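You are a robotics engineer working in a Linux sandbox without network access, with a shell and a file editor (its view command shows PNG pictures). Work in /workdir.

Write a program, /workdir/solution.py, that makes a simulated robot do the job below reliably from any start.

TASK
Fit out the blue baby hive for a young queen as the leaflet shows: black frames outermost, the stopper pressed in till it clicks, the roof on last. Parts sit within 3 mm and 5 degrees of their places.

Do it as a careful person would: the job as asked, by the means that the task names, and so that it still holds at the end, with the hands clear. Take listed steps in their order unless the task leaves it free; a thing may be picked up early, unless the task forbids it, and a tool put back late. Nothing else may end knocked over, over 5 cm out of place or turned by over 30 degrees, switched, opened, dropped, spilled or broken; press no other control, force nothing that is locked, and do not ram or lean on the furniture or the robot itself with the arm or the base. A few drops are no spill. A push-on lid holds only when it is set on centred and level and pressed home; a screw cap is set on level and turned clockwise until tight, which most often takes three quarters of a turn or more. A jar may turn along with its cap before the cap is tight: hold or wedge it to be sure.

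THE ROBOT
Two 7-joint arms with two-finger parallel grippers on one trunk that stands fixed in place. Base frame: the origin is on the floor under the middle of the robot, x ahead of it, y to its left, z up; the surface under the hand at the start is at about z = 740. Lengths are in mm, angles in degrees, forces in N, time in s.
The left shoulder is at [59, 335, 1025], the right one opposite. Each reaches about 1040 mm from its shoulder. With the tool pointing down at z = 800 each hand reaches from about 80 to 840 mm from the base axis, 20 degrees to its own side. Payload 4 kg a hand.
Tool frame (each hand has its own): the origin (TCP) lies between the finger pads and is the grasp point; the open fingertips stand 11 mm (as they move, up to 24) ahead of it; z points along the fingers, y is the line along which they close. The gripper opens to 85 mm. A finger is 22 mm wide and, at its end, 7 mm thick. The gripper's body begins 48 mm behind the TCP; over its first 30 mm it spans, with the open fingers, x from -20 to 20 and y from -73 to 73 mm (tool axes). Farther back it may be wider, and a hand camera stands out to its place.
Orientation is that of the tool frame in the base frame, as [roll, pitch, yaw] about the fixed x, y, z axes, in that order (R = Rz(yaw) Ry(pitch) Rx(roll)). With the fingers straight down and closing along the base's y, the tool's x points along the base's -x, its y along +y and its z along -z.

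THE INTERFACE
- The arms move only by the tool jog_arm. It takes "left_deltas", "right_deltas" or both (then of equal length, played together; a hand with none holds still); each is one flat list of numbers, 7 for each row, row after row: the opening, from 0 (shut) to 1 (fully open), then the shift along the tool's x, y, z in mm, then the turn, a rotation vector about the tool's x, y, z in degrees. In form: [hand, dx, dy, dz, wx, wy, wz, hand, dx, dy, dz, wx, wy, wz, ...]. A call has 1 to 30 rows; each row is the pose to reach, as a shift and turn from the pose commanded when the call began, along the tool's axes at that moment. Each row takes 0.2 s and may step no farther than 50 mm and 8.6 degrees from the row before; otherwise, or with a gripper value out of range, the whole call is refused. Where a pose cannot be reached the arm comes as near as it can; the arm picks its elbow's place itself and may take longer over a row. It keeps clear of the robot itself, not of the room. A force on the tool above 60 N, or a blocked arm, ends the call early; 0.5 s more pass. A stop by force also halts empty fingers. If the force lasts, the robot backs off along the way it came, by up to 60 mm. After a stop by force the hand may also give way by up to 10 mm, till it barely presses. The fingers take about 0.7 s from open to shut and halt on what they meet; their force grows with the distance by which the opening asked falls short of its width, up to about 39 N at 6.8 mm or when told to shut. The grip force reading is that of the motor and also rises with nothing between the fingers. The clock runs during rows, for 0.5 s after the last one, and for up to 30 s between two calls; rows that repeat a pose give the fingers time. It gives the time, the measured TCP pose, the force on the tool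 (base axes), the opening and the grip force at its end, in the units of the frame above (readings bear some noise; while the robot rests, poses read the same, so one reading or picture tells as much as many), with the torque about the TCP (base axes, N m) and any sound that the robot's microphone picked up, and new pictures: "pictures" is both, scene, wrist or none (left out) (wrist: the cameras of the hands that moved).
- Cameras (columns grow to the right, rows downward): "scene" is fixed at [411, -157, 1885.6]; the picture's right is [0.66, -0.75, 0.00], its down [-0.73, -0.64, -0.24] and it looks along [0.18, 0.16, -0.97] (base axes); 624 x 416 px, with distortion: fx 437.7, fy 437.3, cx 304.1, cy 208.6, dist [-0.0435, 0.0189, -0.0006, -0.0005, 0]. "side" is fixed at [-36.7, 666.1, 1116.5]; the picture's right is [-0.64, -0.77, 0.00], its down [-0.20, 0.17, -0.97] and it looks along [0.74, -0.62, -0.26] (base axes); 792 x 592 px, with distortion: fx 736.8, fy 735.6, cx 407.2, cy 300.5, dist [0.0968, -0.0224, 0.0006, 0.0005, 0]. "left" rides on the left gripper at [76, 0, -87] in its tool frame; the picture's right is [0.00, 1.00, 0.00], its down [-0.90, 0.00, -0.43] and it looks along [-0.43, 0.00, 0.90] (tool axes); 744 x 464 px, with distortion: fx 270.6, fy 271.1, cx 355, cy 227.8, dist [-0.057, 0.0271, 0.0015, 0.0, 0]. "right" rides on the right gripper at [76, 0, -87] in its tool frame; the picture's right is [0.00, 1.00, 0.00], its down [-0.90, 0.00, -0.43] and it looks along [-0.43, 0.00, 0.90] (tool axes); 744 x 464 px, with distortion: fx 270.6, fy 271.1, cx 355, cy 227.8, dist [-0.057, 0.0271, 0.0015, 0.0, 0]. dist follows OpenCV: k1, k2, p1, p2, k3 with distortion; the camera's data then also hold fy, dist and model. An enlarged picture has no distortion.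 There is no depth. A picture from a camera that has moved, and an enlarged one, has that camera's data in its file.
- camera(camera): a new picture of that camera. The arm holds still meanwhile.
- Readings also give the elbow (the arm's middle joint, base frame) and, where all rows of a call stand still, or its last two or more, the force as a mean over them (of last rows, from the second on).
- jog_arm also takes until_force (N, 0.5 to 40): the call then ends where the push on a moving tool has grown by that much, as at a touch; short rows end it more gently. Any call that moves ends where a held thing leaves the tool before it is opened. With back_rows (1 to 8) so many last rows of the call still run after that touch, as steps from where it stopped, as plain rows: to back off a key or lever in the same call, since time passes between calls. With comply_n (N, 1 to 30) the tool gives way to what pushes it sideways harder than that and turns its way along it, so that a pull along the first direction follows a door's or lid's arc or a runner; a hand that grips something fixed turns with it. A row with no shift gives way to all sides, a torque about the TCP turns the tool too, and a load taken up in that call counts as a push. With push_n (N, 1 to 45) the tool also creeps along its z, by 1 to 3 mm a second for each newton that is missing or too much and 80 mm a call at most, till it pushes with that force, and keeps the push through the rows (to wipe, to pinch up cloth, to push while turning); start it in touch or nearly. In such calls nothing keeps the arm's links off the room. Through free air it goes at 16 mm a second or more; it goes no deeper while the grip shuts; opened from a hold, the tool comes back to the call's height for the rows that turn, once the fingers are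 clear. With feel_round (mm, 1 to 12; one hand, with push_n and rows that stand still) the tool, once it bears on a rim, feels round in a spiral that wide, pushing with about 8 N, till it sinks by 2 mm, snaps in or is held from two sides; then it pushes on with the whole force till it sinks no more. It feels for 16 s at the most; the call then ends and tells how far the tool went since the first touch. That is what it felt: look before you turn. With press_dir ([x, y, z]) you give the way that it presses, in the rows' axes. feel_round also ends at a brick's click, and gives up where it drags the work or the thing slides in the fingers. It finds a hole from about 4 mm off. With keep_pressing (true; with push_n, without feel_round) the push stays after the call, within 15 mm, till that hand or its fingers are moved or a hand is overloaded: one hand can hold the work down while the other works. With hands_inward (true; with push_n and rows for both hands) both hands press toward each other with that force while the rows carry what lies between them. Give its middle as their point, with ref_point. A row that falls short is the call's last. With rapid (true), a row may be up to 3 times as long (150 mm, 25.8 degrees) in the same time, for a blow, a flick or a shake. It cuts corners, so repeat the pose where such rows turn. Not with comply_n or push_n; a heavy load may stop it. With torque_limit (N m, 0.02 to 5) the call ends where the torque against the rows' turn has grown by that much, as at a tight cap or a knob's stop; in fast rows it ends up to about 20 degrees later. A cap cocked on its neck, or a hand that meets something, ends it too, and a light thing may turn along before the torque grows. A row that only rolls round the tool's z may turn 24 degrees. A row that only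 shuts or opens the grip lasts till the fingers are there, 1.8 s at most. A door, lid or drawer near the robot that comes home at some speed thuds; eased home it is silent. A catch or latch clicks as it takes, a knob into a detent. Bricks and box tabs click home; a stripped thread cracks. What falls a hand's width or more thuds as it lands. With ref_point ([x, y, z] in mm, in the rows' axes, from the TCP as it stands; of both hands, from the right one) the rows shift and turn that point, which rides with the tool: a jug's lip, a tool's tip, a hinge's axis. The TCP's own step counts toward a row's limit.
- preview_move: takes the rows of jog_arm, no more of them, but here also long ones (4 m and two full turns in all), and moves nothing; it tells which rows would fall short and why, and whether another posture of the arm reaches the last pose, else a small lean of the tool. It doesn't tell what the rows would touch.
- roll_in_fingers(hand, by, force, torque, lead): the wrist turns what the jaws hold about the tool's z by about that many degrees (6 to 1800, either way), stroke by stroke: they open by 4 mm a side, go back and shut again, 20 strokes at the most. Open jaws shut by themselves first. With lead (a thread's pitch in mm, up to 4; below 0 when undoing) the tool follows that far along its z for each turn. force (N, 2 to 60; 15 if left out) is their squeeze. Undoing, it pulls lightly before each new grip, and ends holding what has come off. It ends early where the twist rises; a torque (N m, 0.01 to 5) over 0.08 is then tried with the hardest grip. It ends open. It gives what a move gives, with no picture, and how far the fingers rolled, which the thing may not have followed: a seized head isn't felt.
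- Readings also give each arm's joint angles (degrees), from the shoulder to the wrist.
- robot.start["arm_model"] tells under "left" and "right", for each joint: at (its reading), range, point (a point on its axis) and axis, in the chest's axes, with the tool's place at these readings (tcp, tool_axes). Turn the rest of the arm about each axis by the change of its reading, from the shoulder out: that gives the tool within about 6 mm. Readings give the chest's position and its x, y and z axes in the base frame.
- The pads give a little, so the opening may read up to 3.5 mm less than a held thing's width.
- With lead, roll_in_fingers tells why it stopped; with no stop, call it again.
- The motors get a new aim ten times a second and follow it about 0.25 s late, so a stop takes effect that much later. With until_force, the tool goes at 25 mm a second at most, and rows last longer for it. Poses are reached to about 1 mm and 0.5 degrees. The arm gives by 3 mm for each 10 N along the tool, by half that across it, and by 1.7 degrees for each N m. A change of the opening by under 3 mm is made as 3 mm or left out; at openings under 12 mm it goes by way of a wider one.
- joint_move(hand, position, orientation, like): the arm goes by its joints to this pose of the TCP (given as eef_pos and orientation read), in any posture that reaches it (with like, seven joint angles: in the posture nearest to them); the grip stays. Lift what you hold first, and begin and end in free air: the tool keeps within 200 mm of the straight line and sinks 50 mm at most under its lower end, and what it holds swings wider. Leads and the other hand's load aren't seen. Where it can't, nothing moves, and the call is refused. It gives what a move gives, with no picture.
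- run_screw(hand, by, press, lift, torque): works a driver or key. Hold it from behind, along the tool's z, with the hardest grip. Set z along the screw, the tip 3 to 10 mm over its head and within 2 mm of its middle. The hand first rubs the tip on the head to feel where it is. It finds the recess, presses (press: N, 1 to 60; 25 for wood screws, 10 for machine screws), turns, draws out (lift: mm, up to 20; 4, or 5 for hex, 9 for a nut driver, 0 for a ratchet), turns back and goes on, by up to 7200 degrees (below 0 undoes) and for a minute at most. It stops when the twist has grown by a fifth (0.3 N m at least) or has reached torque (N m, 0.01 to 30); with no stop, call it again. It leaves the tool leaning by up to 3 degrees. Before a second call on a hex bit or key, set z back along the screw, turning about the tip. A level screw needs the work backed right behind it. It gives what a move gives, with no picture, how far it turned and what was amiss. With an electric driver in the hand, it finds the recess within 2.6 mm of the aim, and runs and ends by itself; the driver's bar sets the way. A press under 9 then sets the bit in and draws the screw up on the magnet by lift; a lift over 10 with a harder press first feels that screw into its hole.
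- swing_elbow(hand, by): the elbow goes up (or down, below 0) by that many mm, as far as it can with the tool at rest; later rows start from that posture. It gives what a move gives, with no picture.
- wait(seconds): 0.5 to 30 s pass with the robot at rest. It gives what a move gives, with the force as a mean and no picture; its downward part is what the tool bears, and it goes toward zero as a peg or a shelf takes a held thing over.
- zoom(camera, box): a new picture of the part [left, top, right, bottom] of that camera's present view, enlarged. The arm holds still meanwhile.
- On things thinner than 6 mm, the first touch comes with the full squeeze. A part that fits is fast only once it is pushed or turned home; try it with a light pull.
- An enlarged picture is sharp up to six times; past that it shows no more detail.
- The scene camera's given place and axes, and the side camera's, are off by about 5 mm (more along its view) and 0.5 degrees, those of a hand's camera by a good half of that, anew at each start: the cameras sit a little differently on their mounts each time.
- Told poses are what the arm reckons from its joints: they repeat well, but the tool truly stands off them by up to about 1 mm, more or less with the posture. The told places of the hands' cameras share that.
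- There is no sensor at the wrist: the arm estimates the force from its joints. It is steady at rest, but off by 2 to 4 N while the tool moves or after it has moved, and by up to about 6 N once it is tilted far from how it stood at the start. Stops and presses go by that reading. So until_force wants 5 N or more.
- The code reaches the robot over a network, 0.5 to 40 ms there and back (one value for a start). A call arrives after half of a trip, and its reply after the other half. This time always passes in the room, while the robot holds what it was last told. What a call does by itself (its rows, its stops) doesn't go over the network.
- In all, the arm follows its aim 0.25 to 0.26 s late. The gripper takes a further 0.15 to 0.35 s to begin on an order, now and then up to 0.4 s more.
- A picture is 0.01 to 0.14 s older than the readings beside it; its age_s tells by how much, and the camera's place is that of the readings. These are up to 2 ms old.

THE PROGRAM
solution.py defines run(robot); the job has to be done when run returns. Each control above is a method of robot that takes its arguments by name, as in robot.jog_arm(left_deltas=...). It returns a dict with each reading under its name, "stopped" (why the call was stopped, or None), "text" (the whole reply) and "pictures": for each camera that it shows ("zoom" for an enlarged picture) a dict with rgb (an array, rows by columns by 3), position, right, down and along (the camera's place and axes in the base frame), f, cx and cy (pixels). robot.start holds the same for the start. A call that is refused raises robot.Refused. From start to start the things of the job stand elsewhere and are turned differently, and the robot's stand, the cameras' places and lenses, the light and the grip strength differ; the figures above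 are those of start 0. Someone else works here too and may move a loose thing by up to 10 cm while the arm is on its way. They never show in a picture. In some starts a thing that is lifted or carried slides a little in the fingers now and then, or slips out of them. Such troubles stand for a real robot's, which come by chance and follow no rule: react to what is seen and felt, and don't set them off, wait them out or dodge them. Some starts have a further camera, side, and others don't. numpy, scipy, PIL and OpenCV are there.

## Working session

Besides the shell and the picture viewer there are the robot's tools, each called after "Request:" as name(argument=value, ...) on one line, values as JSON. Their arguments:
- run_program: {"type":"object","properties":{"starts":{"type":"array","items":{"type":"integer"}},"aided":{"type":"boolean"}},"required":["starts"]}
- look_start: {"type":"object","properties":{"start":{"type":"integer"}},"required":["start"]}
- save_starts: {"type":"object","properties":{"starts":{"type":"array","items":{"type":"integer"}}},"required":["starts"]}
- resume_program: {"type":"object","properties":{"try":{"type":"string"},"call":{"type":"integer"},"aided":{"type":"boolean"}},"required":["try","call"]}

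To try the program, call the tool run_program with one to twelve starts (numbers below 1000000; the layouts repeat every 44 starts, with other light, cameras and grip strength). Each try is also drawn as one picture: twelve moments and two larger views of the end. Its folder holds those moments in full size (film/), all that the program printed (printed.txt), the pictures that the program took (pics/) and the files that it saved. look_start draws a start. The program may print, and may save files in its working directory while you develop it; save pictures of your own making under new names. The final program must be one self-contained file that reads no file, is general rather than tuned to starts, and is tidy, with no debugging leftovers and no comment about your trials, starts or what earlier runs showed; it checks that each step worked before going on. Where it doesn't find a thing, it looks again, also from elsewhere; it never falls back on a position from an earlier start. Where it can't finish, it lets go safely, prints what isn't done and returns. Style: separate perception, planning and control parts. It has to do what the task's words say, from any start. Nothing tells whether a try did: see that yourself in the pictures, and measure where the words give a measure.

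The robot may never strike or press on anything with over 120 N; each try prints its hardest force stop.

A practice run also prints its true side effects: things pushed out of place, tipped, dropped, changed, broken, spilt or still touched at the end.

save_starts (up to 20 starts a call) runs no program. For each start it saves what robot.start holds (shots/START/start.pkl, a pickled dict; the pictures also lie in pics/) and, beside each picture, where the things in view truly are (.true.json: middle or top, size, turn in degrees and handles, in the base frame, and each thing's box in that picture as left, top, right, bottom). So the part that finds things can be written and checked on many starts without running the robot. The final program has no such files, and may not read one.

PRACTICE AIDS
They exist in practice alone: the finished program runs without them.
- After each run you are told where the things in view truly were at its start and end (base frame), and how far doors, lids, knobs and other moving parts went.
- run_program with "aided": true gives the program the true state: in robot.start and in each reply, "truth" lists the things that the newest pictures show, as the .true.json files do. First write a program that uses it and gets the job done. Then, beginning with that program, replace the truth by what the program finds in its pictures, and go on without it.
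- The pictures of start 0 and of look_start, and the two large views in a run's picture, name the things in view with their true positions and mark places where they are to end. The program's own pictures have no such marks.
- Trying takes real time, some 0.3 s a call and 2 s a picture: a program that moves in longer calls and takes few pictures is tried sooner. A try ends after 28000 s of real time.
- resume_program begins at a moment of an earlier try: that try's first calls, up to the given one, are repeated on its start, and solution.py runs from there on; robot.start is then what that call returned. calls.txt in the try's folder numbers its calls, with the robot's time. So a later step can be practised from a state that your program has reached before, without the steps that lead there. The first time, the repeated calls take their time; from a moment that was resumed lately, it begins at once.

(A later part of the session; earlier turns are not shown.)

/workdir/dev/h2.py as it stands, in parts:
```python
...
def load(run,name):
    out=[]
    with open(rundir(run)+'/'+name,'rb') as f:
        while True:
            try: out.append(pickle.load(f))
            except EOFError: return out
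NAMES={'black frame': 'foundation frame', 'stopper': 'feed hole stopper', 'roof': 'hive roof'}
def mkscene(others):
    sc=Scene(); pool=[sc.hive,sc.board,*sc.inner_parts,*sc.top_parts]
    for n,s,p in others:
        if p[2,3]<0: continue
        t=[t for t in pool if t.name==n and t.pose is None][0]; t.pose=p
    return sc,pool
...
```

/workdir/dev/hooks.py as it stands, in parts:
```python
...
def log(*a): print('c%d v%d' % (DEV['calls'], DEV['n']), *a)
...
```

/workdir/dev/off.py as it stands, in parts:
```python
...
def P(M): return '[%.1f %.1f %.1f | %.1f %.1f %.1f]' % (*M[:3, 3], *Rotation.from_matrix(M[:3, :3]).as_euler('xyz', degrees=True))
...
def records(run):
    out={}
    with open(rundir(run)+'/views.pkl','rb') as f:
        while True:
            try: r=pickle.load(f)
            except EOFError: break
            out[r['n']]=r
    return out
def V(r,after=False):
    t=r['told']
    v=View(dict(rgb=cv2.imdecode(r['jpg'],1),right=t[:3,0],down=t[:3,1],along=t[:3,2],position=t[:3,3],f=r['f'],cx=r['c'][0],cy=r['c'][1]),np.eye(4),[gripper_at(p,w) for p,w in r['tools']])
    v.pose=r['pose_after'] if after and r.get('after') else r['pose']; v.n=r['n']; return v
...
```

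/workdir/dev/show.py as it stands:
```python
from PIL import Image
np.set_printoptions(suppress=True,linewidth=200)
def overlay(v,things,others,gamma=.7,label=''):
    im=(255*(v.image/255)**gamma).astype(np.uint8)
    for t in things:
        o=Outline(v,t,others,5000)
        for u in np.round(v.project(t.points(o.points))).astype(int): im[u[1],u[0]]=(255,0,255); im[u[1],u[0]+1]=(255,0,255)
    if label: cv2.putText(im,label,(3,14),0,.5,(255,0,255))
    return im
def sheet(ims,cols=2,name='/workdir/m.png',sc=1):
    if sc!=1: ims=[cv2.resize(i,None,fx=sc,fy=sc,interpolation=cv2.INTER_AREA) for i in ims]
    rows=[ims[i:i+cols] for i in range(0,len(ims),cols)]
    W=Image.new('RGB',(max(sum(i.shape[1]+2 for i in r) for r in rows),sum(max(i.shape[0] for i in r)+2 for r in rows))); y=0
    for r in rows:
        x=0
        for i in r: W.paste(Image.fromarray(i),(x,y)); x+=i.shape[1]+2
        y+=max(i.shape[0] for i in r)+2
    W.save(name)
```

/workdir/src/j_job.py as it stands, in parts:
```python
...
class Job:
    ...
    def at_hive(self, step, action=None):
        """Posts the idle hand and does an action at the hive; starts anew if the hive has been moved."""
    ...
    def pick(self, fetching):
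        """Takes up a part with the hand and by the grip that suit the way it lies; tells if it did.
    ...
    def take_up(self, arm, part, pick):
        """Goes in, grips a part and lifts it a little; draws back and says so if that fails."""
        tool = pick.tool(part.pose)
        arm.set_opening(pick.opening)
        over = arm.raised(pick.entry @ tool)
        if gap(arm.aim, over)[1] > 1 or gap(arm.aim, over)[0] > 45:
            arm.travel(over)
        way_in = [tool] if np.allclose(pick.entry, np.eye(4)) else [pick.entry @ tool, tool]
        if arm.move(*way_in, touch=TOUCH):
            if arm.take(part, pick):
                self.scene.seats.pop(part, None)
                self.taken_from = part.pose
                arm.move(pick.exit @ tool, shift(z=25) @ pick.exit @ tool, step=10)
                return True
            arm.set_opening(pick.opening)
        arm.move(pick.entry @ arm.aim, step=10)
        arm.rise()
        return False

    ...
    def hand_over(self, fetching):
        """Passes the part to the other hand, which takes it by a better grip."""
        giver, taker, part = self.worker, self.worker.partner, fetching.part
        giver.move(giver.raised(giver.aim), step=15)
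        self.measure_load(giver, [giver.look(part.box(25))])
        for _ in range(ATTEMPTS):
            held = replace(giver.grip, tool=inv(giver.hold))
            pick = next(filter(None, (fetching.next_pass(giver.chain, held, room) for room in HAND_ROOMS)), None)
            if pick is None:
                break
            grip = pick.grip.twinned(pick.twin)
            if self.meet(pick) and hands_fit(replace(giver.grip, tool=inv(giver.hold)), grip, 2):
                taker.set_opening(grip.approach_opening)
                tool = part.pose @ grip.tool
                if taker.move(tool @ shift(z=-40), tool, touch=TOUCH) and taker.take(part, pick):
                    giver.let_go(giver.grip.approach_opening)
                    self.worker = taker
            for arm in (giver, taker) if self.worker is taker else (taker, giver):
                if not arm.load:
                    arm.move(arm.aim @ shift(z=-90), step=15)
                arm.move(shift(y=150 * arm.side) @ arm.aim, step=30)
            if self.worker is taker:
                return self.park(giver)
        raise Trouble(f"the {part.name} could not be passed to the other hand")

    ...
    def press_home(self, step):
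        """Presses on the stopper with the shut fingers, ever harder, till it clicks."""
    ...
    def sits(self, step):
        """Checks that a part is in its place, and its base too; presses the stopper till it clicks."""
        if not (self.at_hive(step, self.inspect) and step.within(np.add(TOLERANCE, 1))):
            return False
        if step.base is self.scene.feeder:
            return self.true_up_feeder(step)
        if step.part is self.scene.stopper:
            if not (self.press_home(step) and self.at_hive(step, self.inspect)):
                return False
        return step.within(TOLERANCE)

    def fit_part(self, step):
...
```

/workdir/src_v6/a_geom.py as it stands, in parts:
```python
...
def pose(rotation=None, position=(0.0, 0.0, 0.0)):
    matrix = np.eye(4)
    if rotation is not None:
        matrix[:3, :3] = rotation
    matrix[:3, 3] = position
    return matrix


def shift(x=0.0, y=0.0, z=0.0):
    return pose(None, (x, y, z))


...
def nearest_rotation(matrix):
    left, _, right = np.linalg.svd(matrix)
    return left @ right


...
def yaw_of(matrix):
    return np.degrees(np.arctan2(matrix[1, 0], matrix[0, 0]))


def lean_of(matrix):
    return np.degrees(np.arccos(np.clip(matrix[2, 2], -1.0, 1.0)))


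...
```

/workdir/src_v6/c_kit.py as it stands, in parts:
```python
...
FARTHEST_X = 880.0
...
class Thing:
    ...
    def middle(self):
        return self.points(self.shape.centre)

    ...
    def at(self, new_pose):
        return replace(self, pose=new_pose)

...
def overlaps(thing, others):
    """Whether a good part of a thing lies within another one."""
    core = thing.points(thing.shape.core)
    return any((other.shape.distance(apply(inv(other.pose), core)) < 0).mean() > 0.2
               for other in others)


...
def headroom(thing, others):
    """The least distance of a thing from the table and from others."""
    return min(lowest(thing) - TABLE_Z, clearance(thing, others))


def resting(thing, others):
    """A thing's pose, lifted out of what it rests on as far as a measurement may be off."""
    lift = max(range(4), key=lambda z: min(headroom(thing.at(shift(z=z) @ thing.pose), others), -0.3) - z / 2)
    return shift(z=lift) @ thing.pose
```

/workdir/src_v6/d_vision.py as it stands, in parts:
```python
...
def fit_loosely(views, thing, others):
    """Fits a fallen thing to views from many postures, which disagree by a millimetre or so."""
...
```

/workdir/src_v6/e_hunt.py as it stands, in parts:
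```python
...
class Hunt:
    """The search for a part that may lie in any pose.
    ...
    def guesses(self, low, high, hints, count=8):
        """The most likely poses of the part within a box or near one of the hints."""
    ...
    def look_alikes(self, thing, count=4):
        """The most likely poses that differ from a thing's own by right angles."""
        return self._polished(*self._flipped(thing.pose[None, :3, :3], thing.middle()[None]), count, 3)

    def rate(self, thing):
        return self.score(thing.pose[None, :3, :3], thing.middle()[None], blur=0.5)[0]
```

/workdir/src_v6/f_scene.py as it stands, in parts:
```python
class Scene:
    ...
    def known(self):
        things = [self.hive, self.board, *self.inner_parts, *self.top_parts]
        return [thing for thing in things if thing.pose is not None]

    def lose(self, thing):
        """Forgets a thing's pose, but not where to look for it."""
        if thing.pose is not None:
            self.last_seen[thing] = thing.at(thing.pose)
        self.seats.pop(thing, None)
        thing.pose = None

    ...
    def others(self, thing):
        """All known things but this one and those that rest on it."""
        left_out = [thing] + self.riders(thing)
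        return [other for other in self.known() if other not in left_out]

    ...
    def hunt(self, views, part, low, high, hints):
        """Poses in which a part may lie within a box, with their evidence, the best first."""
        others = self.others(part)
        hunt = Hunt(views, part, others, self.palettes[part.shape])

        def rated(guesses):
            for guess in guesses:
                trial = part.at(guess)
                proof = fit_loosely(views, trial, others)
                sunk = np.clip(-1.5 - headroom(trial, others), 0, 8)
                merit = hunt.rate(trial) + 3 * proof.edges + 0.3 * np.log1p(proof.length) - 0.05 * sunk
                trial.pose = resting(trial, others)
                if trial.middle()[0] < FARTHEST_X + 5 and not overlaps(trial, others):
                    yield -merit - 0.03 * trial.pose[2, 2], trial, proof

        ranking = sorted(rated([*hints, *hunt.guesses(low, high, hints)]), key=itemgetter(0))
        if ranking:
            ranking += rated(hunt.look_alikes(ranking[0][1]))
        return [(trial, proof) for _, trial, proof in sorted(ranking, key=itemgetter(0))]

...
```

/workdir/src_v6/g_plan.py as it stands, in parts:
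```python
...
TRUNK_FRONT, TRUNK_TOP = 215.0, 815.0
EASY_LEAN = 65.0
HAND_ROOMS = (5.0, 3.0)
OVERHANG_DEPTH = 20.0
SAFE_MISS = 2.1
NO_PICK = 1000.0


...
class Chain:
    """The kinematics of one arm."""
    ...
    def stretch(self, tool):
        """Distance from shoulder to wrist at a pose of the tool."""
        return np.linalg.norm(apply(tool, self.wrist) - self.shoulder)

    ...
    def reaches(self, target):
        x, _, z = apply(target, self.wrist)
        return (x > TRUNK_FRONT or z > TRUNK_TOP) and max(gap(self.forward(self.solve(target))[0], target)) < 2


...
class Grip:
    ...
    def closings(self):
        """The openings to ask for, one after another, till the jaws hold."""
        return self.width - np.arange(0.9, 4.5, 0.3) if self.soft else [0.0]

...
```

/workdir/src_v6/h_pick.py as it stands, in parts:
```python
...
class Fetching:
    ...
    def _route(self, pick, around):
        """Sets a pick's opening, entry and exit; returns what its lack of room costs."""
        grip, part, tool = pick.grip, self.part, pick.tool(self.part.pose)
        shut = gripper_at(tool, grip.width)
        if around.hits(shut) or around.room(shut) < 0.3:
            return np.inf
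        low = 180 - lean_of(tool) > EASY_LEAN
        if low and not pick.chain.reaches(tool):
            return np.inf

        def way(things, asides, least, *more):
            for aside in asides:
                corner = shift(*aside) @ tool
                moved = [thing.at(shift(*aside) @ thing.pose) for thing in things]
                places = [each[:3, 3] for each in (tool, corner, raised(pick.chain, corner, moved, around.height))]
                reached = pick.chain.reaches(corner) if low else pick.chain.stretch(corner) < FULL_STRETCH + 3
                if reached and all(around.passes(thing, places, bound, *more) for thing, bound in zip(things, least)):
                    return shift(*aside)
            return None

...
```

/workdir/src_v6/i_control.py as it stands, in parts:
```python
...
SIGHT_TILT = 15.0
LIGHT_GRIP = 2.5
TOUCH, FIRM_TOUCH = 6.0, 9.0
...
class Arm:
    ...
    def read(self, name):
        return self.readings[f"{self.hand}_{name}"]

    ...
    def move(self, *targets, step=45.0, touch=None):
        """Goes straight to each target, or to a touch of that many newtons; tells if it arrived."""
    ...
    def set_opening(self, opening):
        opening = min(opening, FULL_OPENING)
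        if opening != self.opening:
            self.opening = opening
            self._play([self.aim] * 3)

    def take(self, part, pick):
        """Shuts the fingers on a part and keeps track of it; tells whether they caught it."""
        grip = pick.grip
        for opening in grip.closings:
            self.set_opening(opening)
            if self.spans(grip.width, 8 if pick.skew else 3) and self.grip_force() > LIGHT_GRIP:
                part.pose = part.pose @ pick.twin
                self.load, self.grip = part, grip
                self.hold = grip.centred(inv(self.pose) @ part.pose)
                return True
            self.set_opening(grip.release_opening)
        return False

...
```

```bash
cd /workdir; python3 - <<'E'
def sub(p,old,new):
    s=open(p).read(); assert s.count(old)==1,(p,old,s.count(old)); open(p,'w').write(s.replace(old,new))
sub('src/g_plan.py','''        return self.width - np.arange(0.9, 4.5, 0.3) if self.soft else [0.0]''','''        return self.width - SOFT_SQUEEZES if self.soft else [0.0]''')
sub('src/g_plan.py','''SAFE_MISS = 2.1
''','''SAFE_MISS = 2.1
SOFT_SQUEEZES = np.r_[0.9, 0.9, 0.9, 1.0, 1.0, 1.1, 1.2, 1.3, np.arange(1.5, 4.5, 0.3)]
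''')
sub('src/i_control.py','LIGHT_GRIP = 2.5','LIGHT_GRIP = 1.8')
sub('src/i_control.py','''        grip = pick.grip
        for opening in grip.closings:''','''        grip, wide = pick.grip, self.opening
        for opening in grip.closings:''')
sub('src/i_control.py','''            self.set_opening(grip.release_opening)
        return False''','''            self.set_opening(wide)
        return False''')
sub('src/j_job.py','''        if arm.move(*way_in, touch=TOUCH):
            if arm.take(part, pick):
                self.scene.seats.pop(part, None)
                self.taken_from = part.pose
                arm.move(pick.exit @ tool, shift(z=25) @ pick.exit @ tool, step=10)
                return True
            arm.set_opening(pick.opening)
''','''        if arm.move(*way_in, touch=TOUCH) and arm.take(part, pick):
            self.scene.seats.pop(part, None)
            self.taken_from = part.pose
            arm.move(pick.exit @ tool, shift(z=25) @ pick.exit @ tool, step=10)
            return True
''')
E
awk '/^! c794/{f=1} f&&/^! c1138/{exit} f' runs/039_start154/log.txt | grep -E 'hunt|plan|inspect|sense|track stopper|until_force|pressed|confirm' | sed -E 's/ q \[[^]]*\]//; s/bias .*//; s/\(array.*//' | cut -c1-150 | sed -n '5,62p'
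```

```text
c825 v206   hunt stopper [613.1 -204.7 763.6 | -89.1 59.8 87.5] [ 604.1  -204.15  763.67] 0.83/0.98/1084
c825 v206   hunt stopper [613.1 -204.6 763.5 | -82.6 83.0 94.0] [ 604.14 -204.09  763.69] 0.82/0.98/1056
c825 v206   hunt stopper [613.1 -204.7 763.7 | 89.1 -57.6 -92.7] [ 604.08 -204.16  763.76] 0.82/0.98/1080
c825 v206   hunt stopper [591.1 -204.1 767.5 | -115.3 17.8 -96.9] [ 599.27 -203.88  763.87] 0.34/0.82/1352
c825 v206 plan stopper R own w32.0 ax0 cost 2.0 skew0 open46 [581.2 -202.9 772.3 | 179.8 44.5 176.6] 
c839 v210 confirm_fallen stopper True [612.7 -204.5 763.5 | -88.3 60.3 87.8]
   .c844 jog_a r t1494 [581.9, -200.8, 800.7] w 46.0 0.0 F [0.4, 0.6, 0.3] {'until_force': 6.0}  {'right hand out of reach, approached as far as the a
c860 v214   hunt stopper [613.2 -204.1 762.9 | -85.4 57.8 89.9] [ 604.26 -203.46  763.32] 0.77/0.98/1030
c860 v214   hunt stopper [613.3 -203.9 762.9 | 85.2 -48.3 -89.6] [ 604.37 -203.36  763.36] 0.77/0.98/1036
c860 v214   hunt stopper [613.5 -204.1 763.0 | -89.2 60.7 86.8] [ 604.47 -203.51  763.05] 0.76/0.99/1084
c860 v214   hunt stopper [598.0 -204.0 753.4 | 5.6 5.2 82.0] [ 598.98 -203.36  762.36] 0.56/0.77/990
c874 v218   hunt stopper [613.1 -204.7 763.4 | -88.3 59.6 88.1] [ 604.13 -204.16  763.58] 0.82/0.97/1056
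c874 v218   hunt stopper [613.1 -204.6 763.4 | 87.8 -48.1 -91.7] [ 604.15 -204.12  763.59] 0.83/0.97/1054
c874 v218   hunt stopper [613.1 -204.5 763.4 | -86.1 58.5 89.8] [ 604.13 -203.96  763.69] 0.80/0.97/1030
c874 v218   hunt stopper [613.1 -204.6 762.9 | -85.9 58.9 89.8] [ 604.17 -204.07  763.23] 0.79/0.97/1034
c874 v218 plan stopper R own w32.0 ax0 cost 2.0 skew0 open46 [581.3 -202.9 772.3 | 179.4 44.1 176.2] 
c888 v222 confirm_fallen stopper True [613.0 -204.4 763.3 | -87.7 59.9 88.8]
   .c893 jog_a r t1613 [581.7, -201.6, 809.2] w 46.0 0.2 F [0.6, 0.9, 0.0] {'until_force': 6.0}  {'right hand out of reach, approached as far as the a
c909 v226   hunt stopper [613.6 -204.1 763.4 | -91.0 58.4 85.8] [ 604.59 -203.53  763.28] 0.76/0.98/1040
c909 v226   hunt stopper [613.4 -204.1 763.2 | -87.7 20.9 87.1] [ 604.38 -203.52  763.48] 0.75/0.98/1030
c909 v226   hunt stopper [613.3 -204.1 763.4 | 87.9 -50.3 -92.3] [ 604.37 -203.52  763.62] 0.76/0.98/1050
c909 v226   hunt stopper [598.9 -202.2 753.7 | 3.7 2.8 -16.1] [ 599.2  -202.85  762.7 ] 0.55/0.76/988
c923 v230   hunt stopper [613.3 -204.6 763.4 | -89.8 58.6 86.9] [ 604.29 -204.12  763.46] 0.81/0.97/1028
c923 v230   hunt stopper [613.4 -204.7 763.2 | -88.9 23.7 87.4] [ 604.38 -204.18  763.32] 0.82/0.98/1050
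c923 v230   hunt stopper [613.4 -204.7 763.2 | -88.3 60.1 88.4] [ 604.37 -204.18  763.33] 0.82/0.96/1058
c923 v230   hunt stopper [613.3 -204.7 763.3 | 88.6 -48.4 -92.6] [ 604.32 -204.11  763.49] 0.81/0.98/1056
c923 v230 plan stopper R own w32.0 ax0 cost 2.0 skew0 open46 [581.4 -203.0 771.9 | 178.0 44.9 175.3] 
c929 v232 bare plan True
c929 v232 bare plan True
c929 v232 bare plan True
c929 v232 bare plan True
c929 v232 bare plan True
c929 v232 bare plan True
c929 v232 bare plan True
c929 v232 bare plan True
c929 v232 bare plan True
c950 v236   hunt stopper [586.0 -189.0 742.6 | 11.5 8.4 149.5] [ 585.85 -186.82  751.3 ] 0.84/0.99/1048
c950 v236   hunt stopper [581.2 -185.7 743.8 | 24.3 4.0 73.1] [ 584.91 -186.24  752.02] 0.79/0.97/1048
c950 v236   hunt stopper [586.8 -183.6 761.3 | -166.2 3.5 145.6] [ 586.01 -185.63  752.61] 0.72/0.99/1432
c950 v236   hunt stopper [586.7 -187.1 741.1 | -2.6 -6.4 -29.5] [ 586.01 -186.31  750.06] 0.78/0.98/1012
c964 v240   hunt stopper [585.1 -190.3 743.2 | 14.4 8.9 139.1] [ 585.5  -187.77  751.8 ] 0.82/1.00/1060
c964 v240   hunt stopper [586.0 -183.9 761.5 | -164.7 7.1 150.1] [ 585.75 -186.49  752.92] 0.75/1.00/1420
c964 v240   hunt stopper [585.9 -183.9 761.6 | -165.4 8.6 145.3] [ 585.73 -186.48  752.99] 0.77/1.00/1420
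c964 v240   hunt stopper [585.4 -190.0 742.0 | 13.1 6.8 148.4] [ 585.62 -187.72  750.67] 0.80/1.00/1048
c964 v240 plan stopper R own w32.0 ax0 cost 0.0 skew0 open46 [585.4 -182.2 775.5 | 170.8 -15.4 51.6] 
c978 v244 confirm_fallen stopper True [585.0 -189.8 742.9 | 12.6 9.1 137.3]
   .c982 jog_a r t1823 [584.5, -181.9, 775.5] w 46.0 0.1 F [-0.2, -0.3, 0.9] {'until_force': 6.0}  
c990 v246 track stopper True ['0.79/0.99/164', '0.67/0.69/156'] 
c990 v246   sense stopper [ 0.88  0.49 30.67 -1.28 -1.03  0.32] 
   .c991 jog_a r t1838 [717.4, -121.4, 918.1] w 31.9 32.4 F [-0.6, -1.8, -0.2] {'until_force': 6.0}  
   .c992 jog_a r t1840 [717.5, -121.8, 896.4] w 31.9 32.1 F [-0.6, -0.6, 0.6] {'until_force': 6.0}  
c994 v248 track stopper True ['0.80/1.00/164', '0.54/0.95/156'] 
c994 v248   sense stopper [ 0.44  0.06 12.22 -0.52 -0.69  0.  ] 
   .c995 jog_a r t1842 [716.9, -122.2, 895.7] w 31.9 32.7 F [-0.8, -0.7, 0.7] {'until_force': 6.0}  
   .c996 jog_a r t1844 [717.3, -122.3, 884.6] w 31.9 32.6 F [-0.6, -1.0, 2.6] {'until_force': 6.0}  
c1006 v251 inspect stopper True [-0.06 -0.14  0.03  0.09 -0.11  0.  ]
   .c1010 jog_a r t1862 [721.3, -118.3, 896.4] w 0.0 25.8 F [-1.4, -0.8, 2.9] {'until_force': 6.0} stopped in row 4 (right hand): the force on the too
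c1015 v251 pressed False
```

```bash
cd /workdir; python3 - <<'E'
import pickle,cv2,numpy as np
R={}
with open('runs/039_start154/views.pkl','rb') as f:
    while True:
        try: r=pickle.load(f)
        except EOFError: break
        if r['n'] in (204,206,237,238,239,240,245,246,248): R[r['n']]=r
ims=[]
for n,r in R.items():
    im=cv2.resize(cv2.imdecode(r['jpg'],1)[...,::-1],(480,300)); cv2.putText(im,str(n),(4,18),0,.6,(0,255,255),2); ims.append(im)
cv2.imwrite('m.png',np.vstack([np.hstack(ims[i:i+3]) for i in range(0,len(ims),3)]))
E
```

```text
(no output)
```

View /workdir/m.png

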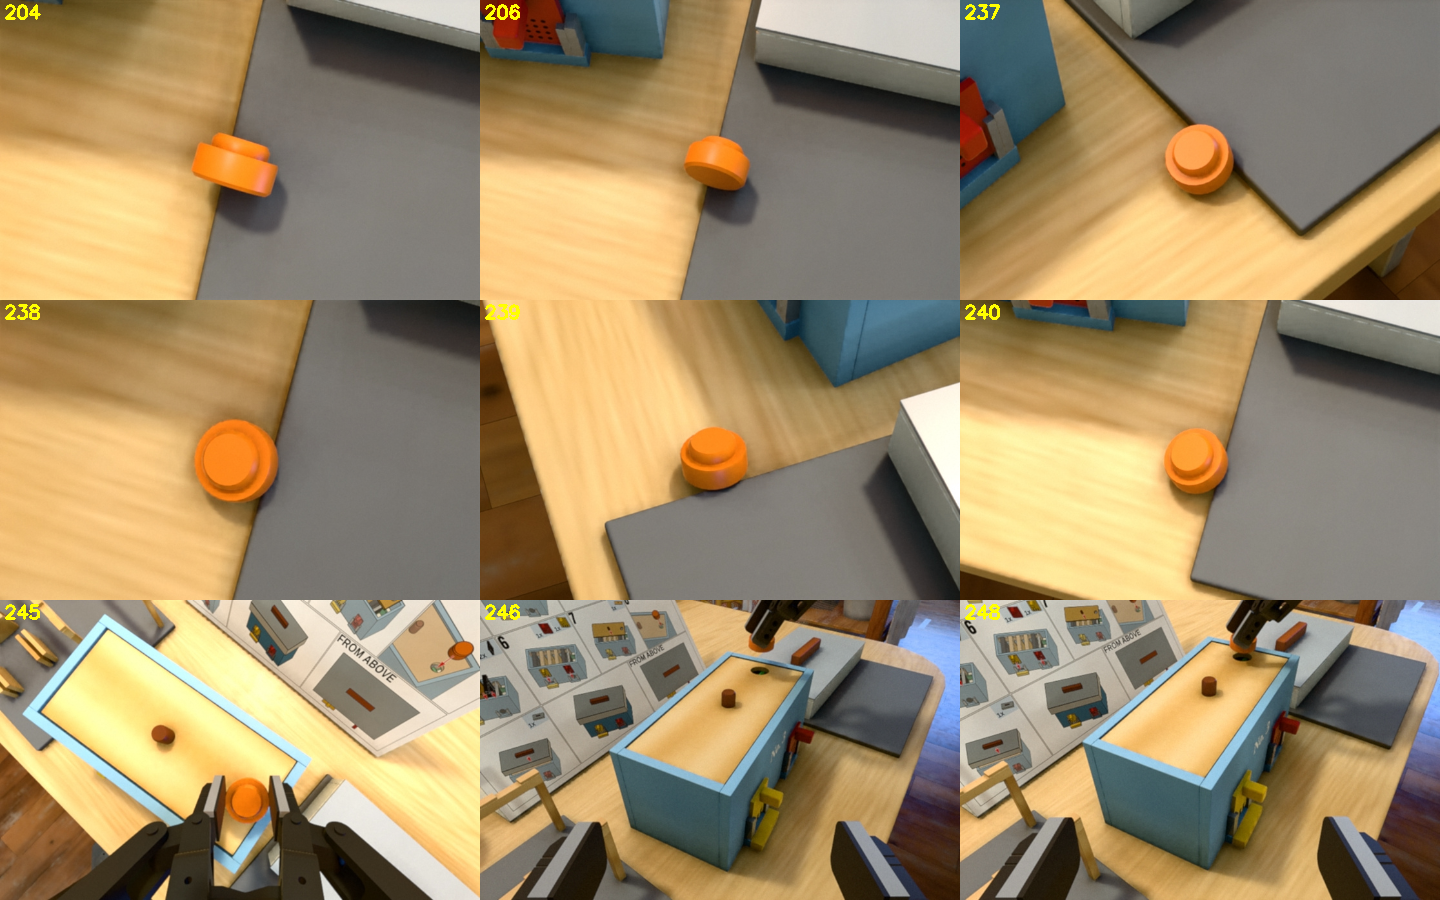

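```bash
cd /workdir; ls dev; ls runs/*/hunts.pkl | wc -l; cat dev/off.py | head -40; for f in dev/h*.py; do echo $f $(head -c 200 $f | head -2); done; grep -E '^   \.c84[0-4]' runs/039_start154/log.txt | cut -c1-420
```

```text
L.sh
base.py
build.py
c1.py
closing.py
col.py
colours.pkl
colours.py
colplot.py
colstat.py
core.py
crop.py
dp.py
drop.py
e1.py
e2.py
e3.py
e4.py
e5.py
e6.py
ed.py
err.py
f1.pkl
f1.py
f2.pkl
f2.py
f3.pkl
f3.py
f4.pkl
f4.py
f5.py
f6.py
feed.py
feed2.py
feed3.py
final_a.py
g1.py
g2.py
g3.py
goon.py
grips.py
h1.py
h2.py
h3.py
h4.py
hist.py
hooks.py
k1.py
k2.py
kin.py
lay.py
lint.py
lm.py
lowdrop.py
models.py
mont.py
multi.py
off.py
ov.py
p1.py
p2.py
p3.py
p4.py
p5.py
p6.py
pfit.py
reach.py
rect.py
resume.py
s1.py
show.py
survey.py
t1.py
t2.py
t3.py
t4.py
t5.py
t6.py
t7.py
t8.py
t9.py
trace.py
upto.py
x1.py
x2.py
x_one.py
x_prev.py
46
import time,pickle,sys,json,glob,os
exec(''.join(open(f).read() for f in sorted(glob.glob('/workdir/src/[a-z]_*.py'))))
exec(open('/workdir/dev/show.py').read())
np.set_printoptions(suppress=True,linewidth=220,precision=2)
def P(M): return '[%.1f %.1f %.1f | %.1f %.1f %.1f]' % (*M[:3, 3], *Rotation.from_matrix(M[:3, :3]).as_euler('xyz', degrees=True))
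def E(e): return '%.2f/%.2f/%d'%(e.edges,e.colour,e.length)
def rundir(k): return k if os.path.isdir(k) else sorted(glob.glob('/workdir/runs/'+k))[-1]
def records(run):
    out={}
    with open(rundir(run)+'/views.pkl','rb') as f:
        while True:
            try: r=pickle.load(f)
            except EOFError: break
            out[r['n']]=r
    return out
def V(r,after=False):
    t=r['told']
    v=View(dict(rgb=cv2.imdecode(r['jpg'],1),right=t[:3,0],down=t[:3,1],along=t[:3,2],position=t[:3,3],f=r['f'],cx=r['c'][0],cy=r['c'][1]),np.eye(4),[gripper_at(p,w) for p,w in r['tools']])
    v.pose=r['pose_after'] if after and r.get('after') else r['pose']; v.n=r['n']; return v
def things(r,after=True): return [Thing(n,globals()[s],p) for n,s,p in (r['after'] if after and r.get('after') else r['before'])]
dev/h1.py exec(open('/workdir/dev/off.py').read()) def palette(R, shape, upto):
dev/h2.py """h2.py run [view ids of last view...] : replays hunts""" exec(open('/workdir/dev/off.py').read())
dev/h3.py """h3.py run:view:truthview : scores at the true pose""" exec(open('/workdir/dev/h2.py').read().split("if __name__")[0])
dev/h4.py exec(open('/workdir/dev/h2.py').read().split("if __name__")[0]) ims=[]
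dev/hist.py """hist.py run name : truth of a part in the hive frame over the views""" exec(open('/workdir/dev/off.py').read())
dev/hooks.py # ---------------- development hooks ---------------- import pickle, time, os, traceback
   .c840 jog_a r t1479 [497.3, -230.0, 980.7] w 46.0 0.0 F [-0.2, 0.0, -0.9] q [-48, 23, -78, 120, 53, 34, -49]   
   .c841 jog_a r t1480 [497.3, -230.0, 980.7] w 46.0 0.0 F [-0.2, -0.1, -0.8] q [-48, 23, -78, 120, 53, 34, -49]   
   .c842 joint r t1487 [580.9, -202.2, 976.6] w 46.0 0.1 F [0.4, 0.2, -1.9] q [-119, -24, -129, 119, -33, 4, -171]   
   .c843 jog_a r t1489 [581.0, -202.4, 917.1] w 46.0 0.0 F [0.4, 1.0, 0.9] q [-140, -26, -156, 124, -40, -11, -163]   
   .c844 jog_a r t1494 [581.9, -200.8, 800.7] w 46.0 0.0 F [0.4, 0.6, 0.3] q [-155, -43, -174, 127, -28, -33, -176] {'until_force': 6.0}  {'right hand out of reach, approached as far as the arm can': 'row 5 (row 5: joint 3, 7 at its end (1 is at the shoulder); short by 19.0 mm and 1.0 degrees)'}
```

```bash
cd /workdir; cat > dev/r1.py <<'E'
exec(open('/workdir/dev/off.py').read())
import re,collections
st=pickle.load(open(sorted(glob.glob('/workdir/shots/*/start.pkl'))[0],'rb'))
chest=pose(nearest_rotation(np.transpose(st['chest axes'])),st['chest position'])
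CH={h[0].upper():Chain(st['arm_model'][h],chest) for h in ('left','right')}
print(CH['R'].limits.T)
C=collections.Counter()
for d in sorted(glob.glob('/workdir/runs/0[23]*/log.txt')):
    L=open(d).read().splitlines()
    for i,l in enumerate(L):
        m=re.match(r'c(\d+) v\d+ plan (.*?) ([LR]) (own|any) .*?\[(.*?) \| (.*?)\]',l)
        if not m: continue
        tool=pose(Rotation.from_euler('xyz',[float(x) for x in m[6].split()],degrees=True).as_matrix(),[float(x) for x in m[5].split()])
        if m[4]=='own' and tool[0,0]>-0.2 and 180-lean_of(tool)<52: continue
        res=None
        for k in L[i+1:i+45]:
            if ' plan ' in k or 'hunt' in k: break
            if 'until_force' in k: res='short' if 'out of reach' in k else 'ok'; break
        if res is None: continue
        r=CH[m[3]].reaches(tool); back=tool[0,0]<-0.2
        C[back,bool(r),res]+=1
        if res=='short' or not r: print(d[14:-8],m[1],m[2],m[3],m[4],P(tool),'stretch %.0f'%CH[m[3]].stretch(tool),r,res)
print(C)
E
python3 dev/r1.py | tail -32; cat dev/h2.py
```

```text
[[-175. -126. -175.    2. -175. -117. -175.]
 [ 175.  126.  175.  145.  175.  117.  175.]]
039_start154 825 stopper R own [581.2 -202.9 772.3 | 179.8 44.5 176.6] stretch 340 False short
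039_start154 874 stopper R own [581.3 -202.9 772.3 | 179.4 44.1 176.2] stretch 341 False short
Counter({(np.True_, False, 'short'): 2, (np.True_, True, 'ok'): 1, (np.False_, True, 'ok'): 1})
"""h2.py run [view ids of last view...] : replays hunts"""
exec(open('/workdir/dev/off.py').read())
import re
def load(run,name):
    out=[]
    with open(rundir(run)+'/'+name,'rb') as f:
        while True:
            try: out.append(pickle.load(f))
            except EOFError: return out
NAMES={'black frame': 'foundation frame', 'stopper': 'feed hole stopper', 'roof': 'hive roof'}
def mkscene(others):
    sc=Scene(); pool=[sc.hive,sc.board,*sc.inner_parts,*sc.top_parts]
    for n,s,p in others:
        if p[2,3]<0: continue
        t=[t for t in pool if t.name==n and t.pose is None][0]; t.pose=p
    return sc,pool
if __name__=='__main__':
  for arg in sys.argv[1:]:
    run,_,ids=arg.partition(':'); R=records(run); H=load(run,'hunts.pkl'); L=open(rundir(run)+'/log.txt').read()
    drops=[(int(c),n,np.array(p.split(),float)) for c,n,p in re.findall(r'! c(\d+) DROP (.*) at \[(.*)\]',L)]
    ims=[]
    for h in H:
        if ids and str(h['views'][-1]) not in ids.split(','): continue
        if len(h['views'])<4: continue
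        sc,pool=mkscene(h['others']); part=[t for t in pool if t.name==h['name'] and t.pose is None][0]
        for c,b in h['pal'].items(): sc.palettes[part.shape][c].append(b)
        views=[V(R[n]) for n in h['views']]; call=R[h['views'][-1]]['call']
        T=[t for n in h['views'] for t in R[n]['truth'] or [] if t['name']==NAMES.get(part.name,part.name)]
        T=[t for t in T if all(np.linalg.norm(o.middle()-t['centre'])>8 for o in sc.known() if o.name==part.name)]
        hints=h['hints']
        d=[d for d in drops if d[0]<call and d[1]==part.name]
        if not hints and d and hasattr(sc,'landing'):
            yaw=yaw_of(sc.hive.pose); last=shift(*d[-1][2])@turn('z',yaw+5)@shift(*-part.shape.centre)
            hints=[sc.landing(part.at(last))]+[s.target() for s in leaflet(sc) if s.part.name==part.name and s.base.pose is not None][:2]
        t0=time.time(); r=sc.hunt(views,part,h["low"],h["high"],hints or [shift(*(h["low"]+h["high"])/2)])
        def err(t): return min([np.linalg.norm(x['centre']-t.middle()) for x in T] or [-1])
        print(run[4:],h['views'][-1],part.name[:8],'tilt',T and T[-1]['tilt'],'%.0fs'%(time.time()-t0),' | '.join('e%.1f l%.0f %s'%(err(t),lean_of(t.pose),E(e)) for t,e in r[:3]),flush=True)
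        if ids and r: ims+=[overlay(v,[r[0][0]],sc.known()+[r[0][0]],label=str(v.n)) for v in views[1::2]]
    if ims: sheet(ims,4,sc=.5)
```

```bash
cd /workdir; python3 - <<'E'
def sub(p,old,new):
    s=open(p).read(); assert s.count(old)==1,(p,old,s.count(old)); open(p,'w').write(s.replace(old,new))
sub('src/h_pick.py','''        low = 180 - lean_of(tool) > EASY_LEAN
        if low and not pick.chain.reaches(tool):''','''        awkward = 180 - lean_of(tool) > EASY_LEAN or abs(yaw_of(tool)) > EASY_HEADING
        if awkward and not pick.chain.reaches(tool):''')
sub('src/h_pick.py','''pick.chain.reaches(corner) if low else pick''','''pick.chain.reaches(corner) if awkward else pick''')
sub('src/g_plan.py','EASY_LEAN = 65.0','EASY_LEAN, EASY_HEADING = 65.0, 115.0')
E
grep -n -A4 'def yaw_of\|def lean_of' src/a_geom.py
cat > dev/h5.py <<'E'
"""h5.py k n : replays the close hunts and saves all candidates"""
exec(open('/workdir/dev/h2.py').read().split("if __name__")[0])
k,n=map(int,sys.argv[1:3]); out=[]
for d in sorted(glob.glob('/workdir/runs/*/hunts.pkl'),reverse=True)[k::n]:
    run=os.path.dirname(d); H=load(run,'hunts.pkl'); R=records(run)
    for h in H:
        if len(h['views'])<4 or h['high'][0]-h['low'][0]>390 or not all(v in R for v in h['views']): continue
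        sc,pool=mkscene(h['others']); part=[t for t in pool if t.name==h['name'] and t.pose is None][0]
        for c,b in h['pal'].items(): sc.palettes[part.shape][c].append(b)
        T=[t for v in h['views'][-1:] for t in R[v]['truth'] or [] if t['name']==NAMES.get(part.name,part.name)]
        T=[t for t in T if all(np.linalg.norm(o.middle()-t['centre'])>8 for o in sc.known() if o.name==part.name)]
        if not T or not h['hints']: continue
        views=[V(R[v]) for v in h['views']]; others=sc.others(part); hunt=Hunt(views,part,others,sc.palettes[part.shape]); C=[]
        def rated(guesses):
            for g in guesses:
                trial=part.at(g); proof=fit_loosely(views,trial,others); sunk=np.clip(-1.5-headroom(trial,others),0,8); rate=hunt.rate(trial)
                trial.pose=resting(trial,others)
                if trial.middle()[0]<FARTHEST_X+5 and not overlaps(trial,others):
                    t=min(T,key=lambda x:np.linalg.norm(x['centre']-trial.middle()))
                    C.append(dict(rate=rate,edges=proof.edges,colour=proof.colour,length=proof.length,sunk=sunk,pose=trial.pose,lean=lean_of(trial.pose),err=np.linalg.norm(t['centre']-trial.middle()),tilt=t['tilt'],merit=rate+3*proof.edges+.3*np.log1p(proof.length)-.05*sunk+.03*trial.pose[2,2]))
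        rated([*h['hints'],*hunt.guesses(h['low'],h['high'],h['hints'])])
        if C: rated(hunt.look_alikes(part.at(max(C,key=lambda c:c['merit'])['pose'])))
        out.append((run[14:],h['views'][-1],part.name,C)); pickle.dump(out,open('/workdir/dev/cand%d.pkl'%k,'wb'))
print(len(out))
E
export OMP_NUM_THREADS=1 OPENBLAS_NUM_THREADS=1; (timeout 2400 python3 dev/h5.py 0 2 > h_a.txt 2>&1 &  timeout 2400 python3 dev/h5.py 1 2 > h_b.txt 2>&1; wait); tail -3 h_a.txt h_b.txt
```

```text
75:def yaw_of(matrix):
76-    return np.degrees(np.arctan2(matrix[1, 0], matrix[0, 0]))
77-
78-
79:def lean_of(matrix):
80-    return np.degrees(np.arccos(np.clip(matrix[2, 2], -1.0, 1.0)))
81-
82-
83-def wrap(degrees, period=360.0):
Still running in the background as job /tmp/bash_jobs.1000/ac5f463f0a71 (pid 11556).
```

```bash
cd /workdir; cat > dev/h6.py <<'E'
import pickle,numpy as np,collections
D=[x for k in (0,1) for x in pickle.load(open('/workdir/dev/cand%d.pkl'%k,'rb')) if x[3]]
def good(name,c):
    d=abs(c['lean']-c['tilt'])
    if 'fondant' in name: d=min(d,abs(180-c['lean']-c['tilt']))
    return c['err']<6 and d<20
def merit(c,a=3,k=.3,up=.03,r=1): return r*c['rate']+a*c['edges']+k*np.log1p(c['length'])-.05*c['sunk']+up*c['pose'][2,2]
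P=[x for x in D if any(good(x[2],c) for c in x[3])]
print(len(D),len(P),collections.Counter(x[2] for x in P))
for k in (.3,.6,.9,1.2,1.5,2):
    for up in (.03,0):
        bad=[(x[0],x[1],x[2][:7]) for x in P if not good(x[2],max(x[3],key=lambda c:merit(c,k=k,up=up)))]
        m=[max(merit(c,k=k,up=up) for c in x[3] if good(x[2],c))-max([merit(c,k=k,up=up) for c in x[3] if not good(x[2],c)] or [-9]) for x in P]
        print(k,up,len(bad),'margins<0.1: %d <0.2: %d'%(sum(np.less(m,.1)),sum(np.less(m,.2))),bad[:5])
for x in P:
    if x[2]=='stopper':
        g=max((c for c in x[3] if good(x[2],c)),key=merit); b=max((c for c in x[3] if not good(x[2],c)),key=merit,default=None)
        f=lambda c:c and 'l%.0f r%.2f e%.2f L%d'%(c['lean'],c['rate'],c['edges'],c['length'])
        print(x[0],x[1],'tilt',g['tilt'],'|',f(g),'|',f(b))
E
sleep 420; cat h_a.txt h_b.txt; python3 dev/h6.py
```

```text
113
263 252 Counter({'comb frame': 87, 'fondant block': 36, 'queen excluder': 26, 'black frame': 23, 'inner cover': 19, 'roof': 17, 'stopper': 17, 'feeder': 10, 'vent slide': 9, 'entrance slide': 8})
0.3 0.03 1 margins<0.1: 4 <0.2: 13 [('031_start4', 117, 'comb fr')]
0.3 0 3 margins<0.1: 3 <0.2: 11 [('030_start9', 30, 'queen e'), ('031_start4', 117, 'comb fr'), ('025_start9', 159, 'comb fr')]
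0.6 0.03 2 margins<0.1: 3 <0.2: 8 [('031_start4', 117, 'comb fr'), ('025_start9', 159, 'comb fr')]
0.6 0 2 margins<0.1: 3 <0.2: 9 [('031_start4', 117, 'comb fr'), ('025_start9', 159, 'comb fr')]
0.9 0.03 2 margins<0.1: 5 <0.2: 7 [('031_start4', 117, 'comb fr'), ('025_start9', 159, 'comb fr')]
0.9 0 3 margins<0.1: 5 <0.2: 16 [('031_start4', 117, 'comb fr'), ('025_start9', 159, 'comb fr'), ('025_start7', 703, 'comb fr')]
1.2 0.03 3 margins<0.1: 8 <0.2: 18 [('031_start4', 117, 'comb fr'), ('025_start9', 159, 'comb fr'), ('025_start7', 703, 'comb fr')]
1.2 0 5 margins<0.1: 15 <0.2: 20 [('031_start4', 14, 'comb fr'), ('031_start4', 117, 'comb fr'), ('025_start9', 159, 'comb fr'), ('025_start9', 163, 'comb fr'), ('025_start7', 703, 'comb fr')]
1.5 0.03 9 margins<0.1: 19 <0.2: 21 [('025_start8', 254, 'stopper'), ('031_start4', 14, 'comb fr'), ('031_start4', 117, 'comb fr'), ('025_start9', 159, 'comb fr'), ('025_start9', 163, 'comb fr')]
1.5 0 15 margins<0.1: 20 <0.2: 26 [('025_start8', 254, 'stopper'), ('025_start4', 207, 'comb fr'), ('031_start4', 14, 'comb fr'), ('031_start4', 117, 'comb fr'), ('025_start9', 159, 'comb fr')]
2 0.03 20 margins<0.1: 27 <0.2: 50 [('025_start8', 97, 'black f'), ('025_start8', 254, 'stopper'), ('025_start4', 207, 'comb fr'), ('031_start4', 14, 'comb fr'), ('031_start4', 117, 'comb fr')]
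2 0 23 margins<0.1: 38 <0.2: 60 [('030_start9', 30, 'queen e'), ('025_start8', 97, 'black f'), ('025_start8', 254, 'stopper'), ('025_start4', 207, 'comb fr'), ('031_start4', 14, 'comb fr')]
039_start156 183 tilt 0 | l1 r2.67 e0.91 L988 | l35 r2.41 e0.73 L1056
025_start8 254 tilt 0 | l7 r1.31 e0.77 L724 | l27 r1.28 e0.71 L730
025_start8 258 tilt 0 | l0 r1.33 e0.86 L724 | l33 r1.13 e0.74 L728
025_start4 367 tilt 0 | l3 r1.70 e0.84 L782 | l35 r1.50 e0.72 L764
020_start6 278 tilt 180 | l178 r1.93 e0.81 L1382 | l1 r1.96 e0.82 L996
020_start6 306 tilt 180 | l178 r1.70 e0.85 L1368 | l1 r1.59 e0.85 L996
039_start157 166 tilt 0 | l2 r2.60 e0.90 L988 | l35 r2.41 e0.75 L1060
039_start154 206 tilt 90 | l89 r1.63 e0.82 L1068 | l112 r1.02 e0.36 L1338
039_start154 218 tilt 90 | l89 r1.61 e0.83 L1048 | l14 r1.10 e0.37 L980
039_start154 230 tilt 90 | l90 r1.68 e0.81 L1078 | l6 r1.10 e0.38 L976
039_start154 240 tilt 163 | l162 r2.15 e0.76 L1428 | l15 r2.07 e0.80 L1052
035_start94 345 tilt 180 | l178 r2.22 e0.73 L1370 | l2 r2.13 e0.79 L988
035_start94 357 tilt 180 | l178 r2.18 e0.76 L1394 | l2 r2.18 e0.81 L988
035_start94 369 tilt 180 | l179 r2.25 e0.73 L1384 | l2 r2.18 e0.80 L988
035_start94 379 tilt 180 | l177 r2.26 e0.75 L1376 | l3 r2.22 e0.78 L984
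035_start90 214 tilt 0 | l0 r2.61 e0.96 L988 | l36 r2.32 e0.77 L1052
025_start3 282 tilt 0 | l1 r2.58 e0.93 L992 | l38 r2.39 e0.76 L1030
```

```bash
cd /workdir; for i in $(seq 50); do [ -f /tmp/bash_jobs.1000/ac5f463f0a71/rc ] && break; sleep 10; done; cat h_a.txt h_b.txt; python3 - <<'E'
exec(open('/workdir/dev/h6.py').read().split("print(len(D)")[0])
for x in P:
    m=[max(merit(c,k=k) for c in x[3] if good(x[2],c))-max([merit(c,k=k) for c in x[3] if not good(x[2],c)] or [-9]) for k in (.3,.6,.9,1.2)]
    if min(m[:3])<.25: print(x[0],x[1],x[2],x[3][0]['tilt'],np.round(m,2))
E
```

```text
113
172
030_start9 10 queen excluder 0 [0.15 0.15 0.14 0.15]
030_start9 20 queen excluder 0 [0.22 0.24 0.26 0.28]
030_start9 30 queen excluder 0 [0.   0.02 0.04 0.06]
030_start9 43 queen excluder 0 [0.19 0.22 0.25 0.28]
030_start9 53 queen excluder 0 [0.23 0.25 0.27 0.28]
030_start9 104 queen excluder 0 [0.16 0.19 0.23 0.26]
030_start9 117 queen excluder 0 [0.17 0.22 0.26 0.31]
025_start8 254 stopper 0 [0.3  0.3  0.23 0.11]
020_start6 278 stopper 180 [0.15 0.25 0.35 0.44]
020_start6 306 stopper 180 [0.2  0.29 0.39 0.49]
039_start154 240 stopper 163 [0.06 0.16 0.25 0.34]
035_start94 345 stopper 180 [0.17 0.27 0.37 0.46]
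035_start94 357 stopper 180 [0.13 0.24 0.34 0.44]
035_start94 369 stopper 180 [0.11 0.21 0.31 0.41]
035_start94 379 stopper 180 [0.23 0.33 0.43 0.53]
031_start4 14 comb frame 0 [0.25 0.17 0.09 0.  ]
031_start4 117 comb frame 46 [-0.26 -0.34 -0.43 -0.52]
025_start9 159 comb frame 0 [ 0.01 -0.1  -0.21 -0.32]
025_start9 163 comb frame 0 [0.46 0.32 0.19 0.05]
025_start9 176 comb frame 0 [0.47 0.36 0.25 0.14]
025_start9 182 comb frame 0 [0.45 0.33 0.21 0.1 ]
025_start9 208 comb frame 0 [0.46 0.34 0.22 0.1 ]
025_start9 217 comb frame 0 [0.45 0.33 0.22 0.1 ]
025_start7 703 comb frame 0 [ 0.4   0.19  0.03 -0.07]
```

```bash
cd /workdir; cat runs/0[23]*/log.txt | grep -E "snap|click" | grep -oE "(push_n': [0-9]+|until_force': [0-9.]+|^   \.c[0-9]+ [a-z_]+ . t[0-9]+ \[[^]]*\] w [0-9.]+ [0-9.]+ F \[[^]]*\] q \[[^]]*\]  )" | sed -E 's/^   \.c.*/plain/' | sort | uniq -c; grep -l 'pressed False' runs/0*/log.txt
python3 - <<'E'
def sub(p,old,new):
    s=open(p).read(); assert s.count(old)==1,(p,old,s.count(old)); open(p,'w').write(s.replace(old,new))
sub('src/f_scene.py','''        """Poses in which a part may lie within a box, with their evidence, the best first."""
        others = self.others(part)
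''','''        """Poses in which a part may lie within a box, with their evidence, the best first.

        A round part shows which way up it lies only by how much edge it has in view.
        """
        others, length_weight = self.others(part), 0.9 if part.symmetry < 1 else 0.3
''')
sub('src/f_scene.py','''3 * proof.edges + 0.3 * np.log1p(proof.length) - 0.05 * sunk''','''3 * proof.edges + length_weight * np.log1p(proof.length) - 0.05 * sunk''')
sub('src/j_job.py','''            if not (self.press_home(step) and self.at_hive(step, self.inspect)):
                return False
''','''            if not (self.press_home(step) and self.at_hive(step, self.inspect)):
                self.scene.lose(step.part)
                return False
''')
E
awk '{ if (length($0)>120) print FILENAME": "FNR": "length($0) }' src/*.py; python3 dev/lint.py 2>&1 | tail -5
```

```text
     28 push_n': 20
     20 push_n': 30
runs/020_start6/log.txt
runs/039_start154/log.txt
unused top ['run']
unused attrs []
2720 lines; >100: 97 >110: 18 >120: 0 max 118
```

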